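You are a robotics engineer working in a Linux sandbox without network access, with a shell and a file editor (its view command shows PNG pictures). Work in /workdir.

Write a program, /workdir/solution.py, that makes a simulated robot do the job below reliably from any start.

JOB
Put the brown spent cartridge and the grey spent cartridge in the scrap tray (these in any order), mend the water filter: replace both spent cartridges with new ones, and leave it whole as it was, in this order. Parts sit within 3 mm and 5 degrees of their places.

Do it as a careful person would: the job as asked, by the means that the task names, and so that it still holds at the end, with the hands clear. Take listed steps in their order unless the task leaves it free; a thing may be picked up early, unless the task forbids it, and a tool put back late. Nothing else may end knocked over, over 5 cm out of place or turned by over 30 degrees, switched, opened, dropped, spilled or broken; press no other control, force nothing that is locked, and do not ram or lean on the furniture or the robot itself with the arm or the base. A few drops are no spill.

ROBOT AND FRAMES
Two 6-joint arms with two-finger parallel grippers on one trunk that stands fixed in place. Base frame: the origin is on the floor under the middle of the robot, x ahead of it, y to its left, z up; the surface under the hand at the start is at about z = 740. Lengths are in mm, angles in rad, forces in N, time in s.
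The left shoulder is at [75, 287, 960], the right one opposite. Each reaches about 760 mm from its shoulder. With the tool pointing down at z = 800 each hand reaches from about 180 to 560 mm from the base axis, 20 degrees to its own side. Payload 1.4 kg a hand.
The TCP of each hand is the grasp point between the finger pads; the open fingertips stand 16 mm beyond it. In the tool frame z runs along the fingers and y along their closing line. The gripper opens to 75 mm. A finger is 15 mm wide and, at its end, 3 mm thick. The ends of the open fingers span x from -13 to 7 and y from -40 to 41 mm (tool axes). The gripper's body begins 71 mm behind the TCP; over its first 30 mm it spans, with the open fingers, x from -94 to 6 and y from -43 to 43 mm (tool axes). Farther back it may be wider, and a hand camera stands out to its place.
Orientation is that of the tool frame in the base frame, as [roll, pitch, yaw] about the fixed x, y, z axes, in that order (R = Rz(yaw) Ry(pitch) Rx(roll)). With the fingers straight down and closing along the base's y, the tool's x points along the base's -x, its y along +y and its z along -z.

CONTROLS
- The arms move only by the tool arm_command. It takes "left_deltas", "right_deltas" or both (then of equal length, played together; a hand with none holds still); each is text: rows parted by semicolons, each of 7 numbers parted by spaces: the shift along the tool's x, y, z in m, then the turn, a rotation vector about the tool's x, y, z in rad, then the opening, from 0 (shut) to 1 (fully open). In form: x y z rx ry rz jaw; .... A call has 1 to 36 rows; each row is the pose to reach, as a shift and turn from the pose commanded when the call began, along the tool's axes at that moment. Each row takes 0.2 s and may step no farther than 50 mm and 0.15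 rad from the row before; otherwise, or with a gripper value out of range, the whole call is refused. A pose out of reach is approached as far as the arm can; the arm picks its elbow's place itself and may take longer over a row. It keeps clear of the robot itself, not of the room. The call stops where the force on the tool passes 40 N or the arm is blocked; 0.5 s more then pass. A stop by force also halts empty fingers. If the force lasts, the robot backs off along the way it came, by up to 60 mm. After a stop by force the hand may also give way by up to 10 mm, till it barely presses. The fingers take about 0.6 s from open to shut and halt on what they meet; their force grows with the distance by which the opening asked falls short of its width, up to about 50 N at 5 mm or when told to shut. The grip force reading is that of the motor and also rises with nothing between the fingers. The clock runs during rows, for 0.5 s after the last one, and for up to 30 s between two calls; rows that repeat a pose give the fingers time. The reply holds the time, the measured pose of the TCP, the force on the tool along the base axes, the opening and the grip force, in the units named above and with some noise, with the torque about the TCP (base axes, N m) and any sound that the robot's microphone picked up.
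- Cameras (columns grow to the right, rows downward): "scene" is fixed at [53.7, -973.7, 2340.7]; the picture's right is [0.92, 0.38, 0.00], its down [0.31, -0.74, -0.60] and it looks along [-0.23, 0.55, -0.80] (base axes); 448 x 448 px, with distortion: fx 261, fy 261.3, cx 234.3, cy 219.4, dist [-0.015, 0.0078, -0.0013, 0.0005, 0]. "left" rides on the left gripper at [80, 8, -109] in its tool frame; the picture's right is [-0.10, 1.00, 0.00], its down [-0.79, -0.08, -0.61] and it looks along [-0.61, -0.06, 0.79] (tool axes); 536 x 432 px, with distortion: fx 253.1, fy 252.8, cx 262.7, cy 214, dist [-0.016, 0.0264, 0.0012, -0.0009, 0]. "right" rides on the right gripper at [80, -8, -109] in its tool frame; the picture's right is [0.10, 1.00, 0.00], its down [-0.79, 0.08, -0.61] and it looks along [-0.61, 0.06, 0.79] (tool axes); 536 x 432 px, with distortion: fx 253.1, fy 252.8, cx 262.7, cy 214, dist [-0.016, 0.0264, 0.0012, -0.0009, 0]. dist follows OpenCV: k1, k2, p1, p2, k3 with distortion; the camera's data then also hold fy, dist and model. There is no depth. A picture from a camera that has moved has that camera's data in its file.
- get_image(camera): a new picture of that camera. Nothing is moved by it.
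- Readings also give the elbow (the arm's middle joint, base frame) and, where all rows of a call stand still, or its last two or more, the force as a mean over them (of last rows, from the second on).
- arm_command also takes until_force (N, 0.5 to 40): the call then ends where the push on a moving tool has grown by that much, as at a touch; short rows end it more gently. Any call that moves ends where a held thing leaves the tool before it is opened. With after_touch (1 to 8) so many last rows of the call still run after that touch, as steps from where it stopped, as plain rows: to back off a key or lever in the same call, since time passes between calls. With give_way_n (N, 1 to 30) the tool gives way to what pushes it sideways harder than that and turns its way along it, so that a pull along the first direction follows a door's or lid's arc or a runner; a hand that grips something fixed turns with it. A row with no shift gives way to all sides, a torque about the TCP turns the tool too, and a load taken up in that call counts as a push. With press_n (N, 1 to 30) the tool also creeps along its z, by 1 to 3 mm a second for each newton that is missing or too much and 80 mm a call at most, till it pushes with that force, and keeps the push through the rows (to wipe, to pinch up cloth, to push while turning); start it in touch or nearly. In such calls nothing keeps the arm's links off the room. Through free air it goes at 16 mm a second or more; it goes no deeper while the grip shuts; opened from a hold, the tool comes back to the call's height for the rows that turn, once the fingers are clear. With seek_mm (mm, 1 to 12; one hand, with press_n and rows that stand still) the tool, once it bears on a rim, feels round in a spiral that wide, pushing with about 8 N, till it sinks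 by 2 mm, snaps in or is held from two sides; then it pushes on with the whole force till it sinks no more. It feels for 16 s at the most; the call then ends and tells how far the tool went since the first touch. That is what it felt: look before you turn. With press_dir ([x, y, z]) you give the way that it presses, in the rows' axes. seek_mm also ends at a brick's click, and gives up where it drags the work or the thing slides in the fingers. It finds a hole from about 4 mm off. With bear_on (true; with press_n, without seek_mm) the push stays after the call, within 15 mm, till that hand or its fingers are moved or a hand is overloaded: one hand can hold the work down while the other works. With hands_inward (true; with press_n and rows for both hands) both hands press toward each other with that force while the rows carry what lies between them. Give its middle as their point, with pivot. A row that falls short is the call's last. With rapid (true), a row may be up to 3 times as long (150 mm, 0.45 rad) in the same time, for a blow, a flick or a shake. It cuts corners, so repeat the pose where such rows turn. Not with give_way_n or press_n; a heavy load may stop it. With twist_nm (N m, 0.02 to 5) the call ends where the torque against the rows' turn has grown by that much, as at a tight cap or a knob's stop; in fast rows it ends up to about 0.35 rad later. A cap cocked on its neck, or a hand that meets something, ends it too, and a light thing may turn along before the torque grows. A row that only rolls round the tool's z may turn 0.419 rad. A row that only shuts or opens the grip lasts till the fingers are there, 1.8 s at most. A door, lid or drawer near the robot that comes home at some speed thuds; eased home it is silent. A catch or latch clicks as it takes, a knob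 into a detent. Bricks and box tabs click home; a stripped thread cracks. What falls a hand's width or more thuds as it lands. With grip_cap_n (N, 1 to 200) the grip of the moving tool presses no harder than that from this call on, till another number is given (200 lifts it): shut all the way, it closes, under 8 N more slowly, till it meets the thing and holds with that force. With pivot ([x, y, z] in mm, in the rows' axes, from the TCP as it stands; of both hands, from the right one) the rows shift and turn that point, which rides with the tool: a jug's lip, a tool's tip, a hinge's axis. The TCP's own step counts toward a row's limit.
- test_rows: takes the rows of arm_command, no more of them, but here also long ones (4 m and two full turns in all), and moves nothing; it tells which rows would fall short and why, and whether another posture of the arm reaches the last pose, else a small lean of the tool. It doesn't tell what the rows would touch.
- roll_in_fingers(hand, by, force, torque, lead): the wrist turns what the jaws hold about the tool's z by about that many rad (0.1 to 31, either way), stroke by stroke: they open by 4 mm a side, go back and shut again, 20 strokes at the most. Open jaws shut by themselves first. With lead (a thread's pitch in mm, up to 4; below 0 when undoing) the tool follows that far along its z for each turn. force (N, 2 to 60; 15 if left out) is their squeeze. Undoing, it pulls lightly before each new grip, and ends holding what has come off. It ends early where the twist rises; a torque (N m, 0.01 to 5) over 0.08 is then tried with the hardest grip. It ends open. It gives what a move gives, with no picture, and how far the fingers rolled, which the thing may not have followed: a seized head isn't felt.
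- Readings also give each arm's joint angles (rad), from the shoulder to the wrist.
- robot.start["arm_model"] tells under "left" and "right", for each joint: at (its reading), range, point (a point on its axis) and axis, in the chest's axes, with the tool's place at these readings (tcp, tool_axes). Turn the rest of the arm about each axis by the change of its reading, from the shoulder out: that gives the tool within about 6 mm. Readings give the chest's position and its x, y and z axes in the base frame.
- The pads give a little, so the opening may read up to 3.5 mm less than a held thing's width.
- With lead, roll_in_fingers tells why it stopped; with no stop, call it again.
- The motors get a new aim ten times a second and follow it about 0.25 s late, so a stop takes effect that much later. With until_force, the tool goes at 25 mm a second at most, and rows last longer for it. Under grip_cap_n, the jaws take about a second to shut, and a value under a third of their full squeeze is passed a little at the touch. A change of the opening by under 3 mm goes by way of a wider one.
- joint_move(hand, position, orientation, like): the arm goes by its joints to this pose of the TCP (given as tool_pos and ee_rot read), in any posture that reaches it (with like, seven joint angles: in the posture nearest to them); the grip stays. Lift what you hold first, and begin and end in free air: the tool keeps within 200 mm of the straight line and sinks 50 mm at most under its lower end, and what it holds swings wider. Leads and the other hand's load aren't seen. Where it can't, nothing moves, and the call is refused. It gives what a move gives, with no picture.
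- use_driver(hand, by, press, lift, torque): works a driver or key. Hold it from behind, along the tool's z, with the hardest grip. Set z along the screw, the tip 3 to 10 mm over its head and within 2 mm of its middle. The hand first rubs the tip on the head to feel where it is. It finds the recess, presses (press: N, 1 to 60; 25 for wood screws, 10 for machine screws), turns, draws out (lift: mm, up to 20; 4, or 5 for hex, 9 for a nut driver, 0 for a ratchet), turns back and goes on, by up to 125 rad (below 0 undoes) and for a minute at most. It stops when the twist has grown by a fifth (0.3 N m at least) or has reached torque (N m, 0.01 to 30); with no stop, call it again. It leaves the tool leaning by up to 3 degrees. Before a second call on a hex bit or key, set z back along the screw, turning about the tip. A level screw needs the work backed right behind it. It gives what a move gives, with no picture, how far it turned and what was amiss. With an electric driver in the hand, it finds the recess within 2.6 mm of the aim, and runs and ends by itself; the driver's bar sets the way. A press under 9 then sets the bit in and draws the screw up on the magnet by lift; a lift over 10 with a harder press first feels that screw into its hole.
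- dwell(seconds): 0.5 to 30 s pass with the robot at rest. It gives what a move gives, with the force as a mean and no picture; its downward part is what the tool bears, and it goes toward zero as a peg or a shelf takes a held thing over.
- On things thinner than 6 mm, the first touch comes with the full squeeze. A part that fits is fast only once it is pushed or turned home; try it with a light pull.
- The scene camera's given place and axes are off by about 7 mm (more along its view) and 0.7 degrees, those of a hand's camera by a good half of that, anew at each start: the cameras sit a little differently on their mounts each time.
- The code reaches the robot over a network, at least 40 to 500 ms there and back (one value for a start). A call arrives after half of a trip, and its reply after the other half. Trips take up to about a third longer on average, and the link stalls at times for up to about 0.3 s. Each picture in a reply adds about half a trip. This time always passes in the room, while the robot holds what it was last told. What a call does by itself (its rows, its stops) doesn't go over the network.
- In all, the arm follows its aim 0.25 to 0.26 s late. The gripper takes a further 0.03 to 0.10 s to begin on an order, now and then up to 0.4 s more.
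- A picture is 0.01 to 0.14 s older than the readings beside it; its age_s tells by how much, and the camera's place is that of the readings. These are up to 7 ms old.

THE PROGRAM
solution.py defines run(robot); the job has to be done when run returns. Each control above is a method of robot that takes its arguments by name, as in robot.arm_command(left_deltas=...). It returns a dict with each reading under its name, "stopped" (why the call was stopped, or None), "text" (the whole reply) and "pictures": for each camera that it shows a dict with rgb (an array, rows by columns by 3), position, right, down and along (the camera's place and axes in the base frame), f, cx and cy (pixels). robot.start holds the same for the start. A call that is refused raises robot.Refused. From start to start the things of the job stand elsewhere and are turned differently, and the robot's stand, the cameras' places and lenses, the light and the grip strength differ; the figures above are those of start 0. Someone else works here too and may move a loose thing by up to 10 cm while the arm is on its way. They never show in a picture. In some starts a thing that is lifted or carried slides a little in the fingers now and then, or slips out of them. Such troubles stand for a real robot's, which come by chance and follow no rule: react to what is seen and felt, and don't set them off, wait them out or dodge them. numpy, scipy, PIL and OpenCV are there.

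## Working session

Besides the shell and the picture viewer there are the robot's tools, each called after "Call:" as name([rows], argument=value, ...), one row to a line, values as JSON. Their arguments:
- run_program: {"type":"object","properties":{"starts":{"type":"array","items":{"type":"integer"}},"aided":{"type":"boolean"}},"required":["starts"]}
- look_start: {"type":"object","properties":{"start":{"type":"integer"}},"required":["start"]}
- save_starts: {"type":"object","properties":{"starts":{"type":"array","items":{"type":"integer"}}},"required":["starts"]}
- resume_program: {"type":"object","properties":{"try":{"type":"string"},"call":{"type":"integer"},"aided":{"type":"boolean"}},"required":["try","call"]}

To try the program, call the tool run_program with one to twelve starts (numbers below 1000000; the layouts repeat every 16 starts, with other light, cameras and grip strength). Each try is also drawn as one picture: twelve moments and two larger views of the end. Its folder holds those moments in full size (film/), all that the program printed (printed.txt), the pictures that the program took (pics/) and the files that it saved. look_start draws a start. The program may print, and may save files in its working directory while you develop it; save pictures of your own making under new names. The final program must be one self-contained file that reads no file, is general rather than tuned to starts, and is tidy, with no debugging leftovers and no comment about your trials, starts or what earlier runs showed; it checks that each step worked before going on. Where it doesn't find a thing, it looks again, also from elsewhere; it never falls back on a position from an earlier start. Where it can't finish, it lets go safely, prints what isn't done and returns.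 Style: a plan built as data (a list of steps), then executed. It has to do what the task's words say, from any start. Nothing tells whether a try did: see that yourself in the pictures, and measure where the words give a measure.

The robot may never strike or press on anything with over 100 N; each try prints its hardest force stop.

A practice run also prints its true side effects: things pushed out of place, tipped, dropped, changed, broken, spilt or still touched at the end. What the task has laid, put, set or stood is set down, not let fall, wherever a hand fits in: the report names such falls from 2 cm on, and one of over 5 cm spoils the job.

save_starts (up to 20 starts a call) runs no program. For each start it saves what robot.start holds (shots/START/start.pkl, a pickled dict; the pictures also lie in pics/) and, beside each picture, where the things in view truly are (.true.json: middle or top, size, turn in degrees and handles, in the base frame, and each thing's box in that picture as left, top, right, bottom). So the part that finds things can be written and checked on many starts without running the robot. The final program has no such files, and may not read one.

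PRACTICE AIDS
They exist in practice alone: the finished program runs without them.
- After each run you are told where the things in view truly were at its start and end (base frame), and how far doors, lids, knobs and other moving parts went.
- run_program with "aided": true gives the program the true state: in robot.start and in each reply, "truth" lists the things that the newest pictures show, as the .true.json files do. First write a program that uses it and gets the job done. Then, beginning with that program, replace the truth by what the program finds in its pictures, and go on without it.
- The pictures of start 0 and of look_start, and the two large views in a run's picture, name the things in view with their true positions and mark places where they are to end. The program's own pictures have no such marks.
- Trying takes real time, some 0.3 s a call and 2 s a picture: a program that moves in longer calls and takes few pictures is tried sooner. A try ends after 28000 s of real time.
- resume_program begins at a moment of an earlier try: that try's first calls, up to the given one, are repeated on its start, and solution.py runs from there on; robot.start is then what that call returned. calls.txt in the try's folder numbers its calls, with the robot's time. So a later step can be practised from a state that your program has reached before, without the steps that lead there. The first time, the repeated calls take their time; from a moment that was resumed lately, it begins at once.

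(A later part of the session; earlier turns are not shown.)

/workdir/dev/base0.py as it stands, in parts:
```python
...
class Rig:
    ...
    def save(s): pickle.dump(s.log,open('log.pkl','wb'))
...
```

```bash
cd /workdir && sed -n 1,24p solution.py && sed -n 1620,2041p solution.py
```

```text
"""Replace both spent cartridges of a water filter jug.

The hand cameras find the parts by their outlines, and every sighting also corrects the
model of the arm that carried the camera. The job is a list of steps (see build_plan). Each
step names a part and its goal; hand, grip and any stop on the table in between are chosen
from what is seen at that moment. Lengths are in mm, angles in rad.
"""
from contextlib import suppress
from dataclasses import dataclass
from functools import cached_property
from itertools import cycle, islice
from operator import itemgetter

import cv2
import numpy as np
from numpy.linalg import inv, norm
from scipy import ndimage
from scipy.sparse.csgraph import dijkstra
from scipy.spatial.transform import Rotation

# ---------------------------------------------------------------- poses

X, Y, Z = range(3)

SURVEY = ((0.35, 1.44), (-0.3, 1.44), (-0.95, 1.44), (-0.7, 1.25), (0.0, 1.25))
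SURVEY_SHIFTS = ((0, 0), (0.25, 0.2), (-0.2, 0.3), (0.65, -0.1))    # of swing and shoulder
SOCKET_SEARCH = ((0, 0), (-2.5, 0), (2.5, 0), (0, -2.5), (0, 2.5))
NOTCH_SEARCH = 0.035 * np.array([0, 1, -1, -2, 2, 3, -3, -4, 4])
ATTEMPTS = 16
ERROR_DRIFT = np.repeat([0.0007, 0], [6, 8])


@dataclass
class Stroke:
    """One move in working a part into its seat; all in the seat's axes."""
    offset: tuple = (0, 0, 0)
    dip: tuple = (0, 0)         # of the part's x and y axes
    force: tuple = (0, 0, 0)
    at: tuple = (0, 0, 0)       # the point of the part that bears
    wiggle: float = 0.0

    def pose(self, side):
        return (shift(*np.multiply(self.offset, [1, side, 1])) @ turn(Y, self.dip[0])
                @ turn(X, -side * self.dip[1]))


# The lid fits more closely than the arm can aim. So one corner is dipped into the jug and slid
# into the jug's corner; the walls then guide the lid as it is laid flat and pressed.
LID_POISED = Stroke((-5, -4, 20), (0.05, 0.07))
LID_STROKES = (
    Stroke((-5, -4, 7), (0.05, 0.07), (0, 0, -3), (100, 45, 0)),
    Stroke((-5, 0, 7), (0.05, 0.07), (0, 4, -3), (100, 45, 0)),
    Stroke((-5, 0, 5), (0.05, 0), (0, 3.5, -5), (100, 0, 0)),
    Stroke((0, 0, 5), (0.05, 0), (6, 0, -5), (100, 0, 0)),
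    Stroke(force=(6, 0, -8), at=(10, 0, 0), wiggle=0.04),
    Stroke(force=(0, 0, -17), at=(10, 0, 0)),
)


class Worker:
    def __init__(self, robot):
        self.world = World(robot)
        self.parked = set()
        self.just_seen = []
        self.troubled = False
        self.survey_shifts = cycle(SURVEY_SHIFTS)
        for arm in self.world.arms:
            self.world.observe_fingers(View(arm, robot.start["pictures"][arm.name]))

    # Moving

    def park(self, arm):
        if arm not in self.parked:
            arm.fly(route(self.world, arm, PARKED * [arm.side, 1, 1, 1, 1, 1]))
            self.parked.add(arm)

    def travel(self, arm, joints):
        """Take an arm to these joint angles; the other one makes room unless it is busy."""
        other = self.world.other(arm)
        if self.world.load(other) is None:
            self.park(other)
        self.parked.discard(arm)
        arm.fly(route(self.world, arm, joints))
        self.world.loosen(arm, ERROR_DRIFT)

    def settle(self, arm, tool, point=(0, 0, 0), within=1.5):
        """Glide to a pose, and correct the aim till a point of the tool frame is in place."""
        arm.glide(tool)
        for _ in range(4):
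            if norm(arm.miss(tool, point) * [1, 1, 0.6]) > within:
                arm.learn_lag(tool)
                arm.glide(tool)

    def get_ready(self):
        """Raise both hands over anything on the table and turn them out of each other's way."""
        for arm in self.world.arms:
            if arm.tool()[2, 3] < TABLE + 250:
                arm.rise(TABLE + 270 - arm.tool()[2, 3])
            self.park(arm)

    # Looking

    def free_arms(self):
        return [arm for arm in self.world.arms if self.world.load(arm) is None]

    def survey(self):
        """Pictures of the whole table from the free hands, from other places each time."""
        views, (aside, forward) = [], next(self.survey_shifts)
        middle = (np.abs(MAP_POINTS[..., :2] - [500, 0]) < [180, 250]).all(-1)
        for arm in self.free_arms():
            arm.set_opening(0)
            colours = []
            for swing, pitch in SURVEY:
                self.travel(arm, np.array([arm.side * (swing + aside), forward - 0.13,
                                           1.57 - forward, pitch, 0, 0]))
                view = arm.view()
                shown = middle & (view.from_above(view.open_mask(), TABLE) > 0.99)
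                colours.append([view.from_above(channel, TABLE)[shown]
                                for channel in cv2.split(view.rgb)])
                views.append(view)
            arm.table_colour = table_colour(np.hstack(colours).T)
        return views

    def find_everything(self):
        world = self.world
        missing = [world.lid, world.tray, world.sheet, *world.cartridges[2:]]
        for _ in SURVEY_SHIFTS:
            views = self.survey()
            missing = [thing for thing in missing if not world.find(views, thing)]
            if not missing:
                world.map_table(views)
                return
        raise Trouble(f"the {missing[0].name} is nowhere to be seen")

    def look(self, arm, wanted=None):
        """Take a picture and learn from it. Returns the things that it shows."""
        self.just_seen = self.world.take_in(arm.view(), wanted)
        return self.just_seen

    def look_round(self, thing, scales):
        """Take free hands to one viewpoint after another, and yield the arm each time."""
        arms, used = self.free_arms(), []
        distance = 230 if thing.shape in CARTRIDGES else 300 if len(arms) == 2 else 400
        for scale in scales:
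            choice = viewpoint(self.world, arms, thing, scale * distance, used)
            if choice is not None:
                self.travel(*choice)
                used.append(choice[0].pose()[:3, 3])
                yield choice[0]
            for arm in set(self.world.arms) - set(arms):
                self.park(arm)

    def sure_of(self, thing):
        """Whether the last picture tells how to take a thing. The jug tells it for a spent one."""
        witness = thing.base if thing.shape is SPENT_CARTRIDGE else thing
        return bool({thing, witness} & set(self.just_seen)) and (thing.oriented or thing.tumbled)

    def locate(self, thing):
        """Look at a thing, from more sides if need be, till its pose is certain."""
        if thing.local is not None:
            for arm in self.look_round(thing, (1, 1, 1.4, 1, 1.7, 1)):
                self.look(arm, thing)
                if self.sure_of(thing):
                    return
        self.search(thing)
        raise Trouble(f"the {thing.name} had to be searched for")

    def views_of(self, thing, point, scales):
        """Pictures from several sides of a point at which a lost thing is supposed."""
        self.world.put(thing, None, shift(*point) @ shift(z=-thing.shape.centre), HANDLED)
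        return [arm.view() for arm in self.look_round(thing, scales)]

    def search(self, thing):
        """Look all over the table for a thing that has fallen or been moved."""
        def visits(point):
            return sum(norm(point - earlier) < 45 for earlier in thing.sought_at)

        world, views = self.world, self.survey()
        if not thing.shape.grips or thing is world.lid and thing.home:
            if world.find(views, thing):
                return
        else:
            world.lose(thing)
            views += self.views_of(thing, thing.lost_at, (1.7, 1.7, 1.7))
            world.forget(thing)
            for view in views:
                world.take_in(view)
            for point in sorted(islice(world.patches(views, thing), 8), key=visits)[:4]:
                close = self.views_of(thing, point, (1.1, 1.1, 1.1, 1.3))
                if len(close) >= 2 and world.make_out(close, thing):
                    thing.sought_at.clear()
                    return
                thing.sought_at.append(point)
            world.forget(thing)
        raise Trouble(f"the {thing.name} is nowhere to be seen")

    # Handling

    def pick(self, thing, arm, grip):
        """Grip a thing and lift it clear."""
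        world, lift, planned = self.world, headroom(thing, thing.support), thing.pose()

        def poised():
            """The tool just short of its grip: drawn back from a tumbled thing, else raised."""
            if not near(thing.pose(), planned, 15, 0.25):
                raise Trouble(f"the {thing.name} has moved")
            if thing.tumbled:
                return thing.pose() @ grip.drawn_back().tool
            return shift(z=24) @ thing.pose() @ grip.tool

        def approach():
            joints = solve_joints(arm.side, shift(z=21) @ poised())
            arm.set_opening(grip.opening)
            self.travel(arm, joints)
            return self.look(arm)

        if not {thing, thing.base} & set(approach()):
            self.locate(thing)
            approach()
        self.settle(arm, poised())
        self.look(arm)
        before, tool = poised(), thing.pose() @ grip.tool
        thing.missed_by.append(grip.tool)
        self.settle(arm, tool)
        if norm(arm.miss(tool)) < 8:
            arm.set_opening(0)
        if abs(arm.opening - grip.width) > 10:
            arm.set_opening(grip.opening)
            arm.glide(before)
            thing.oriented = False
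            if thing.tumbled:
                world.lose(thing)
            raise Trouble(f"the fingers missed the {thing.name}")
        thing.home, thing.missed_by = False, []
        world.loosen(thing.base, NUDGED)
        world.hold(thing, arm, thing.pose())
        arm.rise(lift)
        self.check_hold(thing)

    def check_hold(self, thing):
        """See how the thing now sits in the fingers."""
        if thing.support.empty:
            raise Trouble(f"the {thing.name} has slipped out")
        self.world.let_slide(thing, SLID)
        self.look(thing.support)

    def let_go(self, arm, thing, opening):
        arm.set_opening(min(opening, FULL_OPENING))
        arm.rise(thing.top() + 42 - arm.tool()[2, 3])

    def place(self, thing, landmark, local):
        """Set the held thing down at a pose in the landmark's frame and let go."""
        world, arm, above = self.world, thing.support, shift(z=headroom(thing, landmark))
        planned = target = local if landmark is None else landmark.pose() @ local
        self.travel(arm, solve_joints(arm.side, above @ planned @ thing.grip()))
        self.check_hold(thing)
        if landmark is not None:
            if not self.sure_of(landmark):
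                self.locate(landmark)
            target = landmark.pose() @ local
        if not near(target, planned, 12, 0.1):
            raise Trouble(f"the {landmark.name} has moved")
        if arm in self.parked:
            self.travel(arm, solve_joints(arm.side, above @ target @ thing.grip()))
            self.check_hold(thing)
        if landmark is world.jug:
            self.seat(thing, local)
        else:
            self.carry(thing, shift(z=12) @ target, within=2.5)
            arm.glide(shift(z=-4) @ target @ thing.grip(), stride=5)
            world.put(thing, None, target, HANDLED if lean(target) > 0.1 else SET_DOWN)
        self.let_go(arm, thing, arm.opening + 30)
        self.look(arm)

    def carry(self, thing, pose, within):
        self.settle(thing.support, pose @ thing.grip(), inv(thing.grip())[:3, 3], within)

    def stroke(self, thing, seat, stroke, side=1):
        seat, mirror = self.world.jug.pose() @ seat, np.array([1, side, 1])
        thing.support.press(seat @ stroke.pose(side) @ thing.grip(),
                            seat[:3, :3] @ (mirror * stroke.force),
                            apply(inv(thing.grip()), mirror * [stroke.at])[0], stroke.wiggle)

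    def seat(self, thing, seat):
        """Work the held thing into its seat in the jug, or else draw it back."""
        world, arm = self.world, thing.support
        thing.home = (self.click_on if thing is world.lid else self.insert)(thing, seat)
        world.loosen(world.jug, NUDGED if thing.home else 3 * NUDGED)
        if not thing.home:
            thing.refusals += 1
            thing.oriented = thing.refusals % 4 > 0     # in doubt, it is set down and taken anew
            top = (world.jug.pose() @ seat)[2, 3] + headroom(thing, world.jug)
            arm.rise(top - thing.pose()[2, 3])
            raise Trouble(f"the {thing.name} did not go home")
        arm.glide(shift(z=-1) @ arm.tool())
        world.put(thing, world.jug, inv(world.jug.pose()) @ thing.pose(), PRESSED_IN)

    def insert(self, cartridge, socket):
        """Feel for the socket, turn the cartridge till its rib finds the notch and press it down.

        Returns whether it went in.
        """
        def sinks(seat, height):
            goal = jug.pose() @ seat @ shift(z=height)
            cartridge.support.glide(goal @ cartridge.grip(), stride=5)
            return (inv(goal) @ cartridge.pose())[2, 3] < 12

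        def enters(seat):
            self.carry(cartridge, jug.pose() @ seat @ shift(z=63), within=1.2)
            return sinks(seat, 34)

        jug = self.world.jug
        self.carry(cartridge, jug.pose() @ socket @ shift(z=80), within=2.5)
        self.check_hold(cartridge)
        if any(enters(socket @ shift(*offset)) for offset in SOCKET_SEARCH):
            for seat in socket @ turn(Z, NOTCH_SEARCH):
                if sinks(seat, 9) and sinks(seat, -2):
                    self.stroke(cartridge, seat, Stroke(force=(0, 0, -12)))
                    return True
        return False

    def click_on(self, lid, seat):
        """Work the lid into the jug and press it down. Returns whether it clicked."""
        side, lid.support.heard = (-1) ** lid.refusals, ""
        self.carry(lid, self.world.jug.pose() @ seat @ LID_POISED.pose(side), within=1.5)
        for stroke in LID_STROKES:
            self.stroke(lid, seat, stroke, side)
        return any(sound in lid.support.heard for sound in ("snap", "click"))

    def recover(self):
        """After a trouble: note what has slipped out, and lift the hands out of tight places."""
        world, self.just_seen = self.world, []
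        for arm in world.arms:
            if world.load(arm) is not None:
                arm.rest()
                if arm.empty:
                    world.lose(world.load(arm))
            gap = clearance(world.obstacles(arm), arm, arm.joints(), laden(world, arm))
            if gap < 10 or arm.tool()[2, 3] < TABLE + 130:
                arm.rise(50)

    def bring(self, thing, spots, done):
        """Move a thing to one of spots(world, thing), till done(world, thing) is seen to hold."""
        world = self.world
        for _ in range(ATTEMPTS):
            try:
                if self.troubled:
                    self.recover()
                    self.troubled = False
                if not thing.held:
                    if not self.sure_of(thing):
                        self.locate(thing)
                    if done(world, thing):
                        return
                    goal = spots(world, thing)
                    self.pick(thing, *choose(best_hold, world, thing, goal, STOPOVER_COST))
                goal = spots(world, thing)
                self.place(thing, *choose(best_place, world, thing, goal, 2 * STOPOVER_COST))
            except Trouble as trouble:
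                print(f"Trouble: {trouble}")
                self.troubled = True
        raise Trouble(f"{ATTEMPTS} attempts with the {thing.name} were in vain")

    def stand_back(self):
        """Set down whatever is still held, and take both hands clear."""
        world = self.world
        with suppress(Trouble):
            self.recover()
        for arm in world.arms:
            thing = world.load(arm)
            with suppress(Trouble):
                if thing is not None:
                    goal = table_spots(world, thing)
                    self.place(thing, *choose(best_place, world, thing, goal, np.inf))
            with suppress(Trouble):
                if world.load(arm) is not None:
                    arm.sink()
                    world.put(thing, None, thing.pose(), HANDLED)
                    self.let_go(arm, thing, FULL_OPENING)
        for arm in world.arms:
            with suppress(Trouble):
                self.park(arm)


# ---------------------------------------------------------------- the job

# A seat holds a part that is level and all the way down; sideways, the jug may have been nudged.
SEAT_TOLERANCE = np.array([9, 9, 4, 0.08, 0.08, 0.1])


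@dataclass
class Step:
    text: str
    thing: str
    spots: callable     # (world, thing) -> the Goal
    done: callable      # (world, thing) -> whether the thing is as the step wants it


def on_table(world, thing):
    return thing.pose()[2, 3] < TABLE + 12 and lean(thing.pose()) < 0.1


def in_tray(world, thing):
    x, y, z = (inv(world.tray.pose()) @ thing.pose() @ [0, 0, 40, 1])[:3]
    return abs(x) < 50 and abs(y) < 70 and z < 55


def seating(text, name, seat):
    """The step that puts a part at its own place in the jug."""
    def spots(world, thing):
        return Goal(world.jug, seat[None], np.zeros(1))

    def done(world, thing):
        middle = shift(z=thing.shape.centre)
        offset = untwist(inv(world.jug.pose() @ seat @ middle) @ thing.pose() @ middle)
        return thing.home and (np.abs(offset) < SEAT_TOLERANCE).all()

    return Step(text, name, spots, done)


def build_plan():
    return [
        Step("take the lid off", "lid", table_spots, on_table),
        Step("scrap the front spent cartridge", "front spent cartridge", tray_spots, in_tray),
        Step("scrap the rear spent cartridge", "rear spent cartridge", tray_spots, in_tray),
        seating("seat a new cartridge in the front socket", "first new cartridge", SOCKETS[0]),
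        seating("seat a new cartridge in the rear socket", "second new cartridge", SOCKETS[1]),
        seating("click the lid on", "lid", LID_SEAT),
    ]


def run(robot):
    worker, steps = Worker(robot), build_plan()
    try:
        worker.get_ready()
        worker.find_everything()
        while steps:
            step = steps[0]
            worker.bring(worker.world.things[step.thing], step.spots, step.done)
            print(f"Done: {steps.pop(0).text}")
    except Trouble as trouble:
        print(f"Giving up: {trouble}")
    finally:
        worker.stand_back()
        for step in steps:
            print(f"Not done: {step.text}")
```

```bash
cd /workdir && cat > /tmp/mont.py <<'E'
import sys,glob,os
from PIL import Image, ImageDraw
ss=sys.argv[1:]
for k in range(0,len(ss),2):
    W,H=300,242
    im=Image.new('RGB',(W*6,H*4))
    d=ImageDraw.Draw(im)
    for j,s in enumerate(ss[k:k+2]):
        fs=sorted(glob.glob(f'runs/050_start{s}/pics/*.png'))[-12:]
        for i,f in enumerate(fs):
            i+=12*j
            im.paste(Image.open(f).convert('RGB').resize((W,H)),((i%6)*W,(i//6)*H))
            d.text(((i%6)*W+3,(i//6)*H+3),s+' '+os.path.basename(f),fill=(255,255,0))
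    im.save(f'/tmp/n_{k//2}.png')
E
python3 /tmp/mont.py 126 127 142 143 155 163; md5sum solution.py runs/050_start163/solution.py
```

```text
9d1886d8541c9a0d79154d1e76a6986e  solution.py
9d1886d8541c9a0d79154d1e76a6986e  runs/050_start163/solution.py
```

View /tmp/n_0.png

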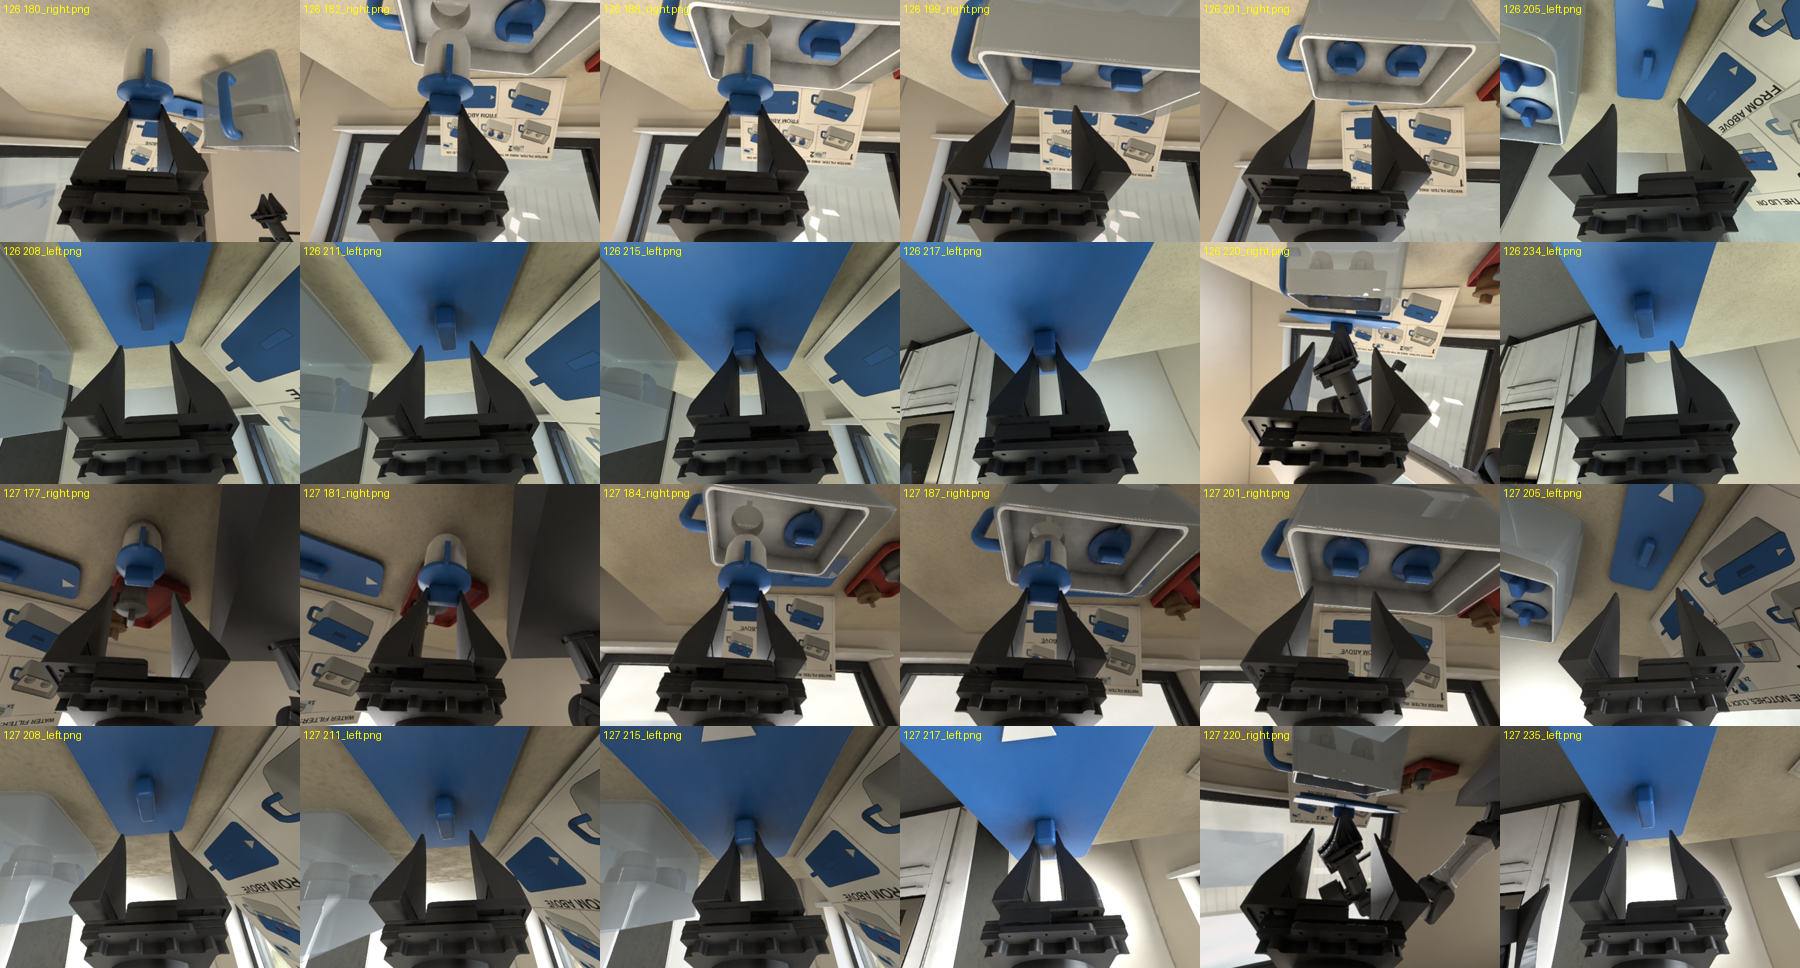

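View /tmp/n_1.png

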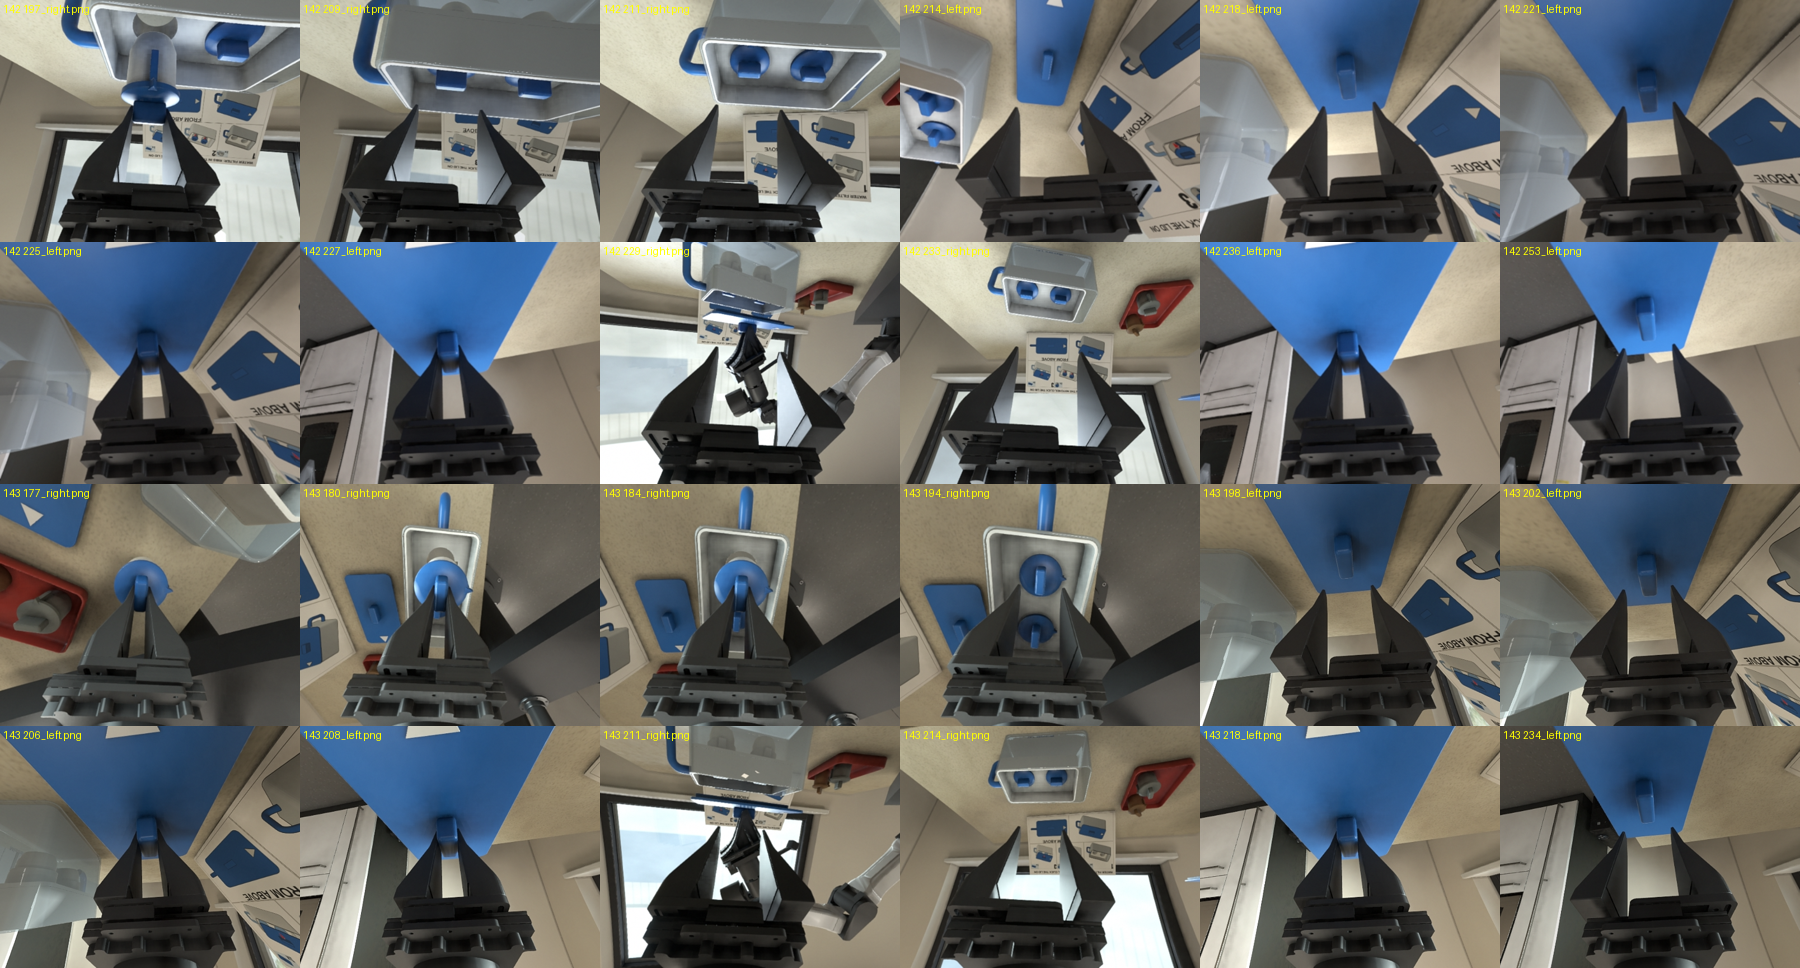

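View /tmp/n_2.png

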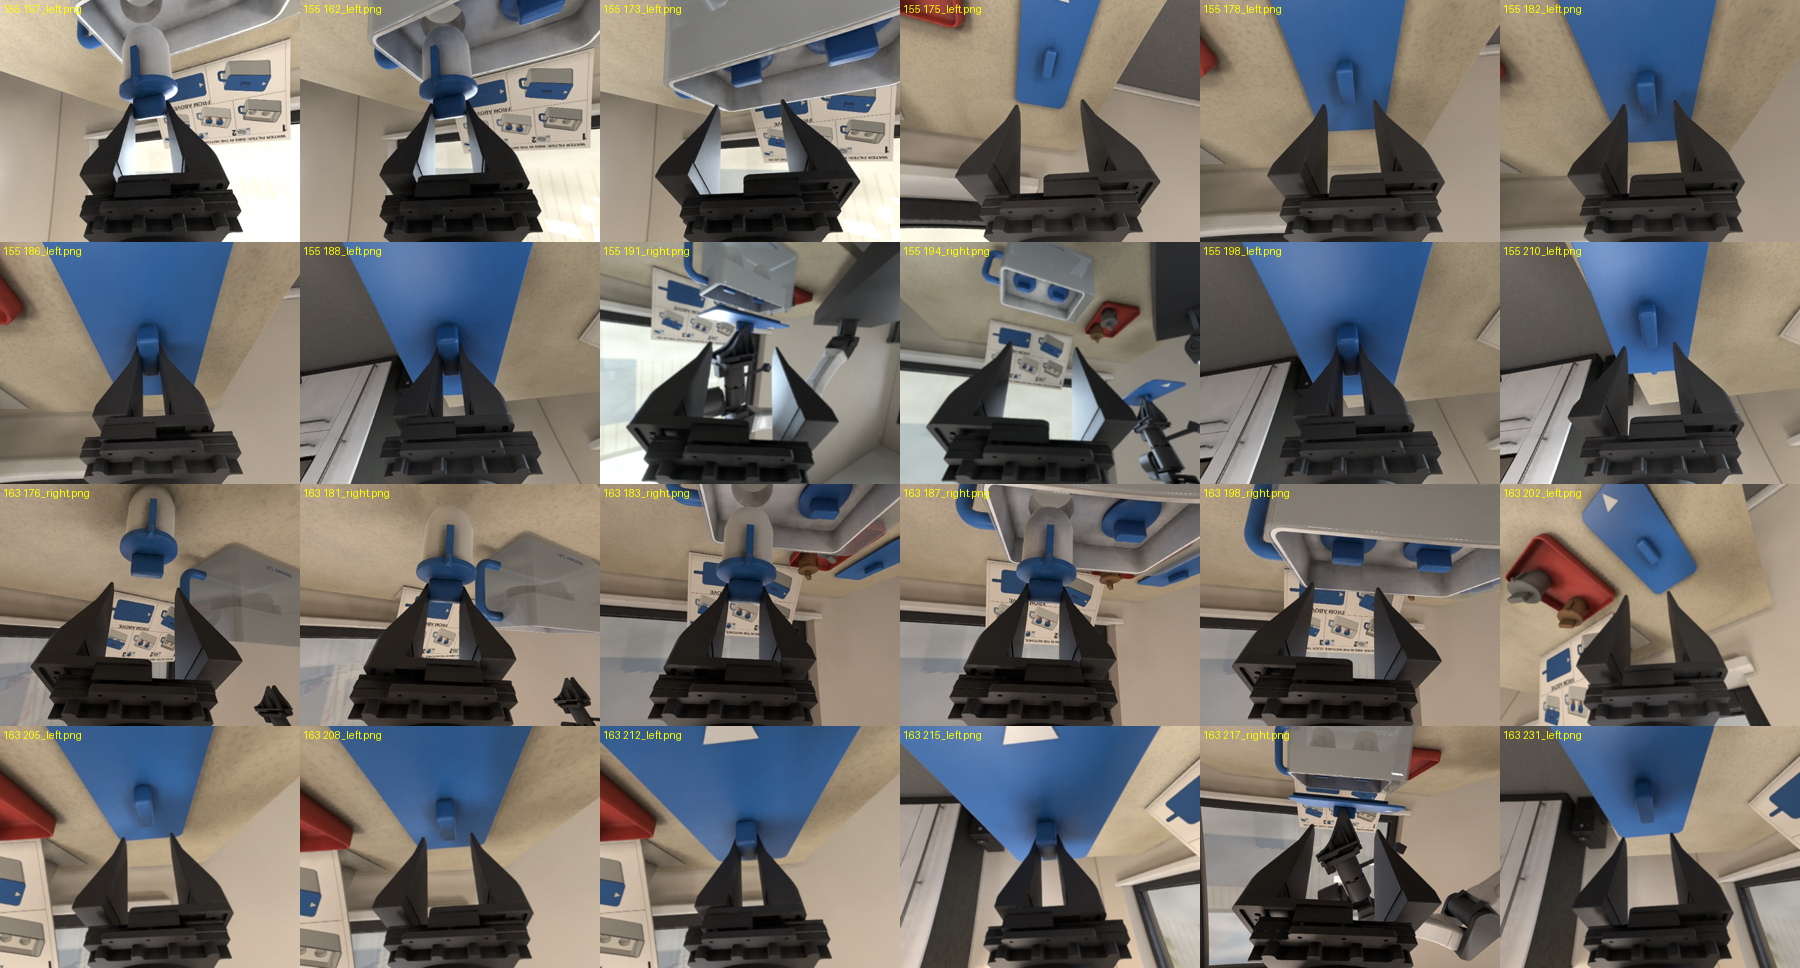

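```bash
cd /workdir && grep -H -v "^Done" runs/049_*/printed.txt runs/050_*/printed.txt; grep -c "^Done" runs/049_*/printed.txt runs/050_*/printed.txt | cut -d: -f2 | sort | uniq -c; grep -n -i "truth\|open(\|pickle\|imwrite" solution.py; md5sum solution.py
```

```text
runs/049_start118/printed.txt:Trouble: the lid did not go home
runs/049_start123/printed.txt:Trouble: the lid did not go home
runs/050_start124/printed.txt:Trouble: the second new cartridge has moved
runs/050_start127/printed.txt:Trouble: the second new cartridge has moved
runs/050_start140/printed.txt:Trouble: the first new cartridge has moved
     24 6
9d1886d8541c9a0d79154d1e76a6986e  solution.py
```

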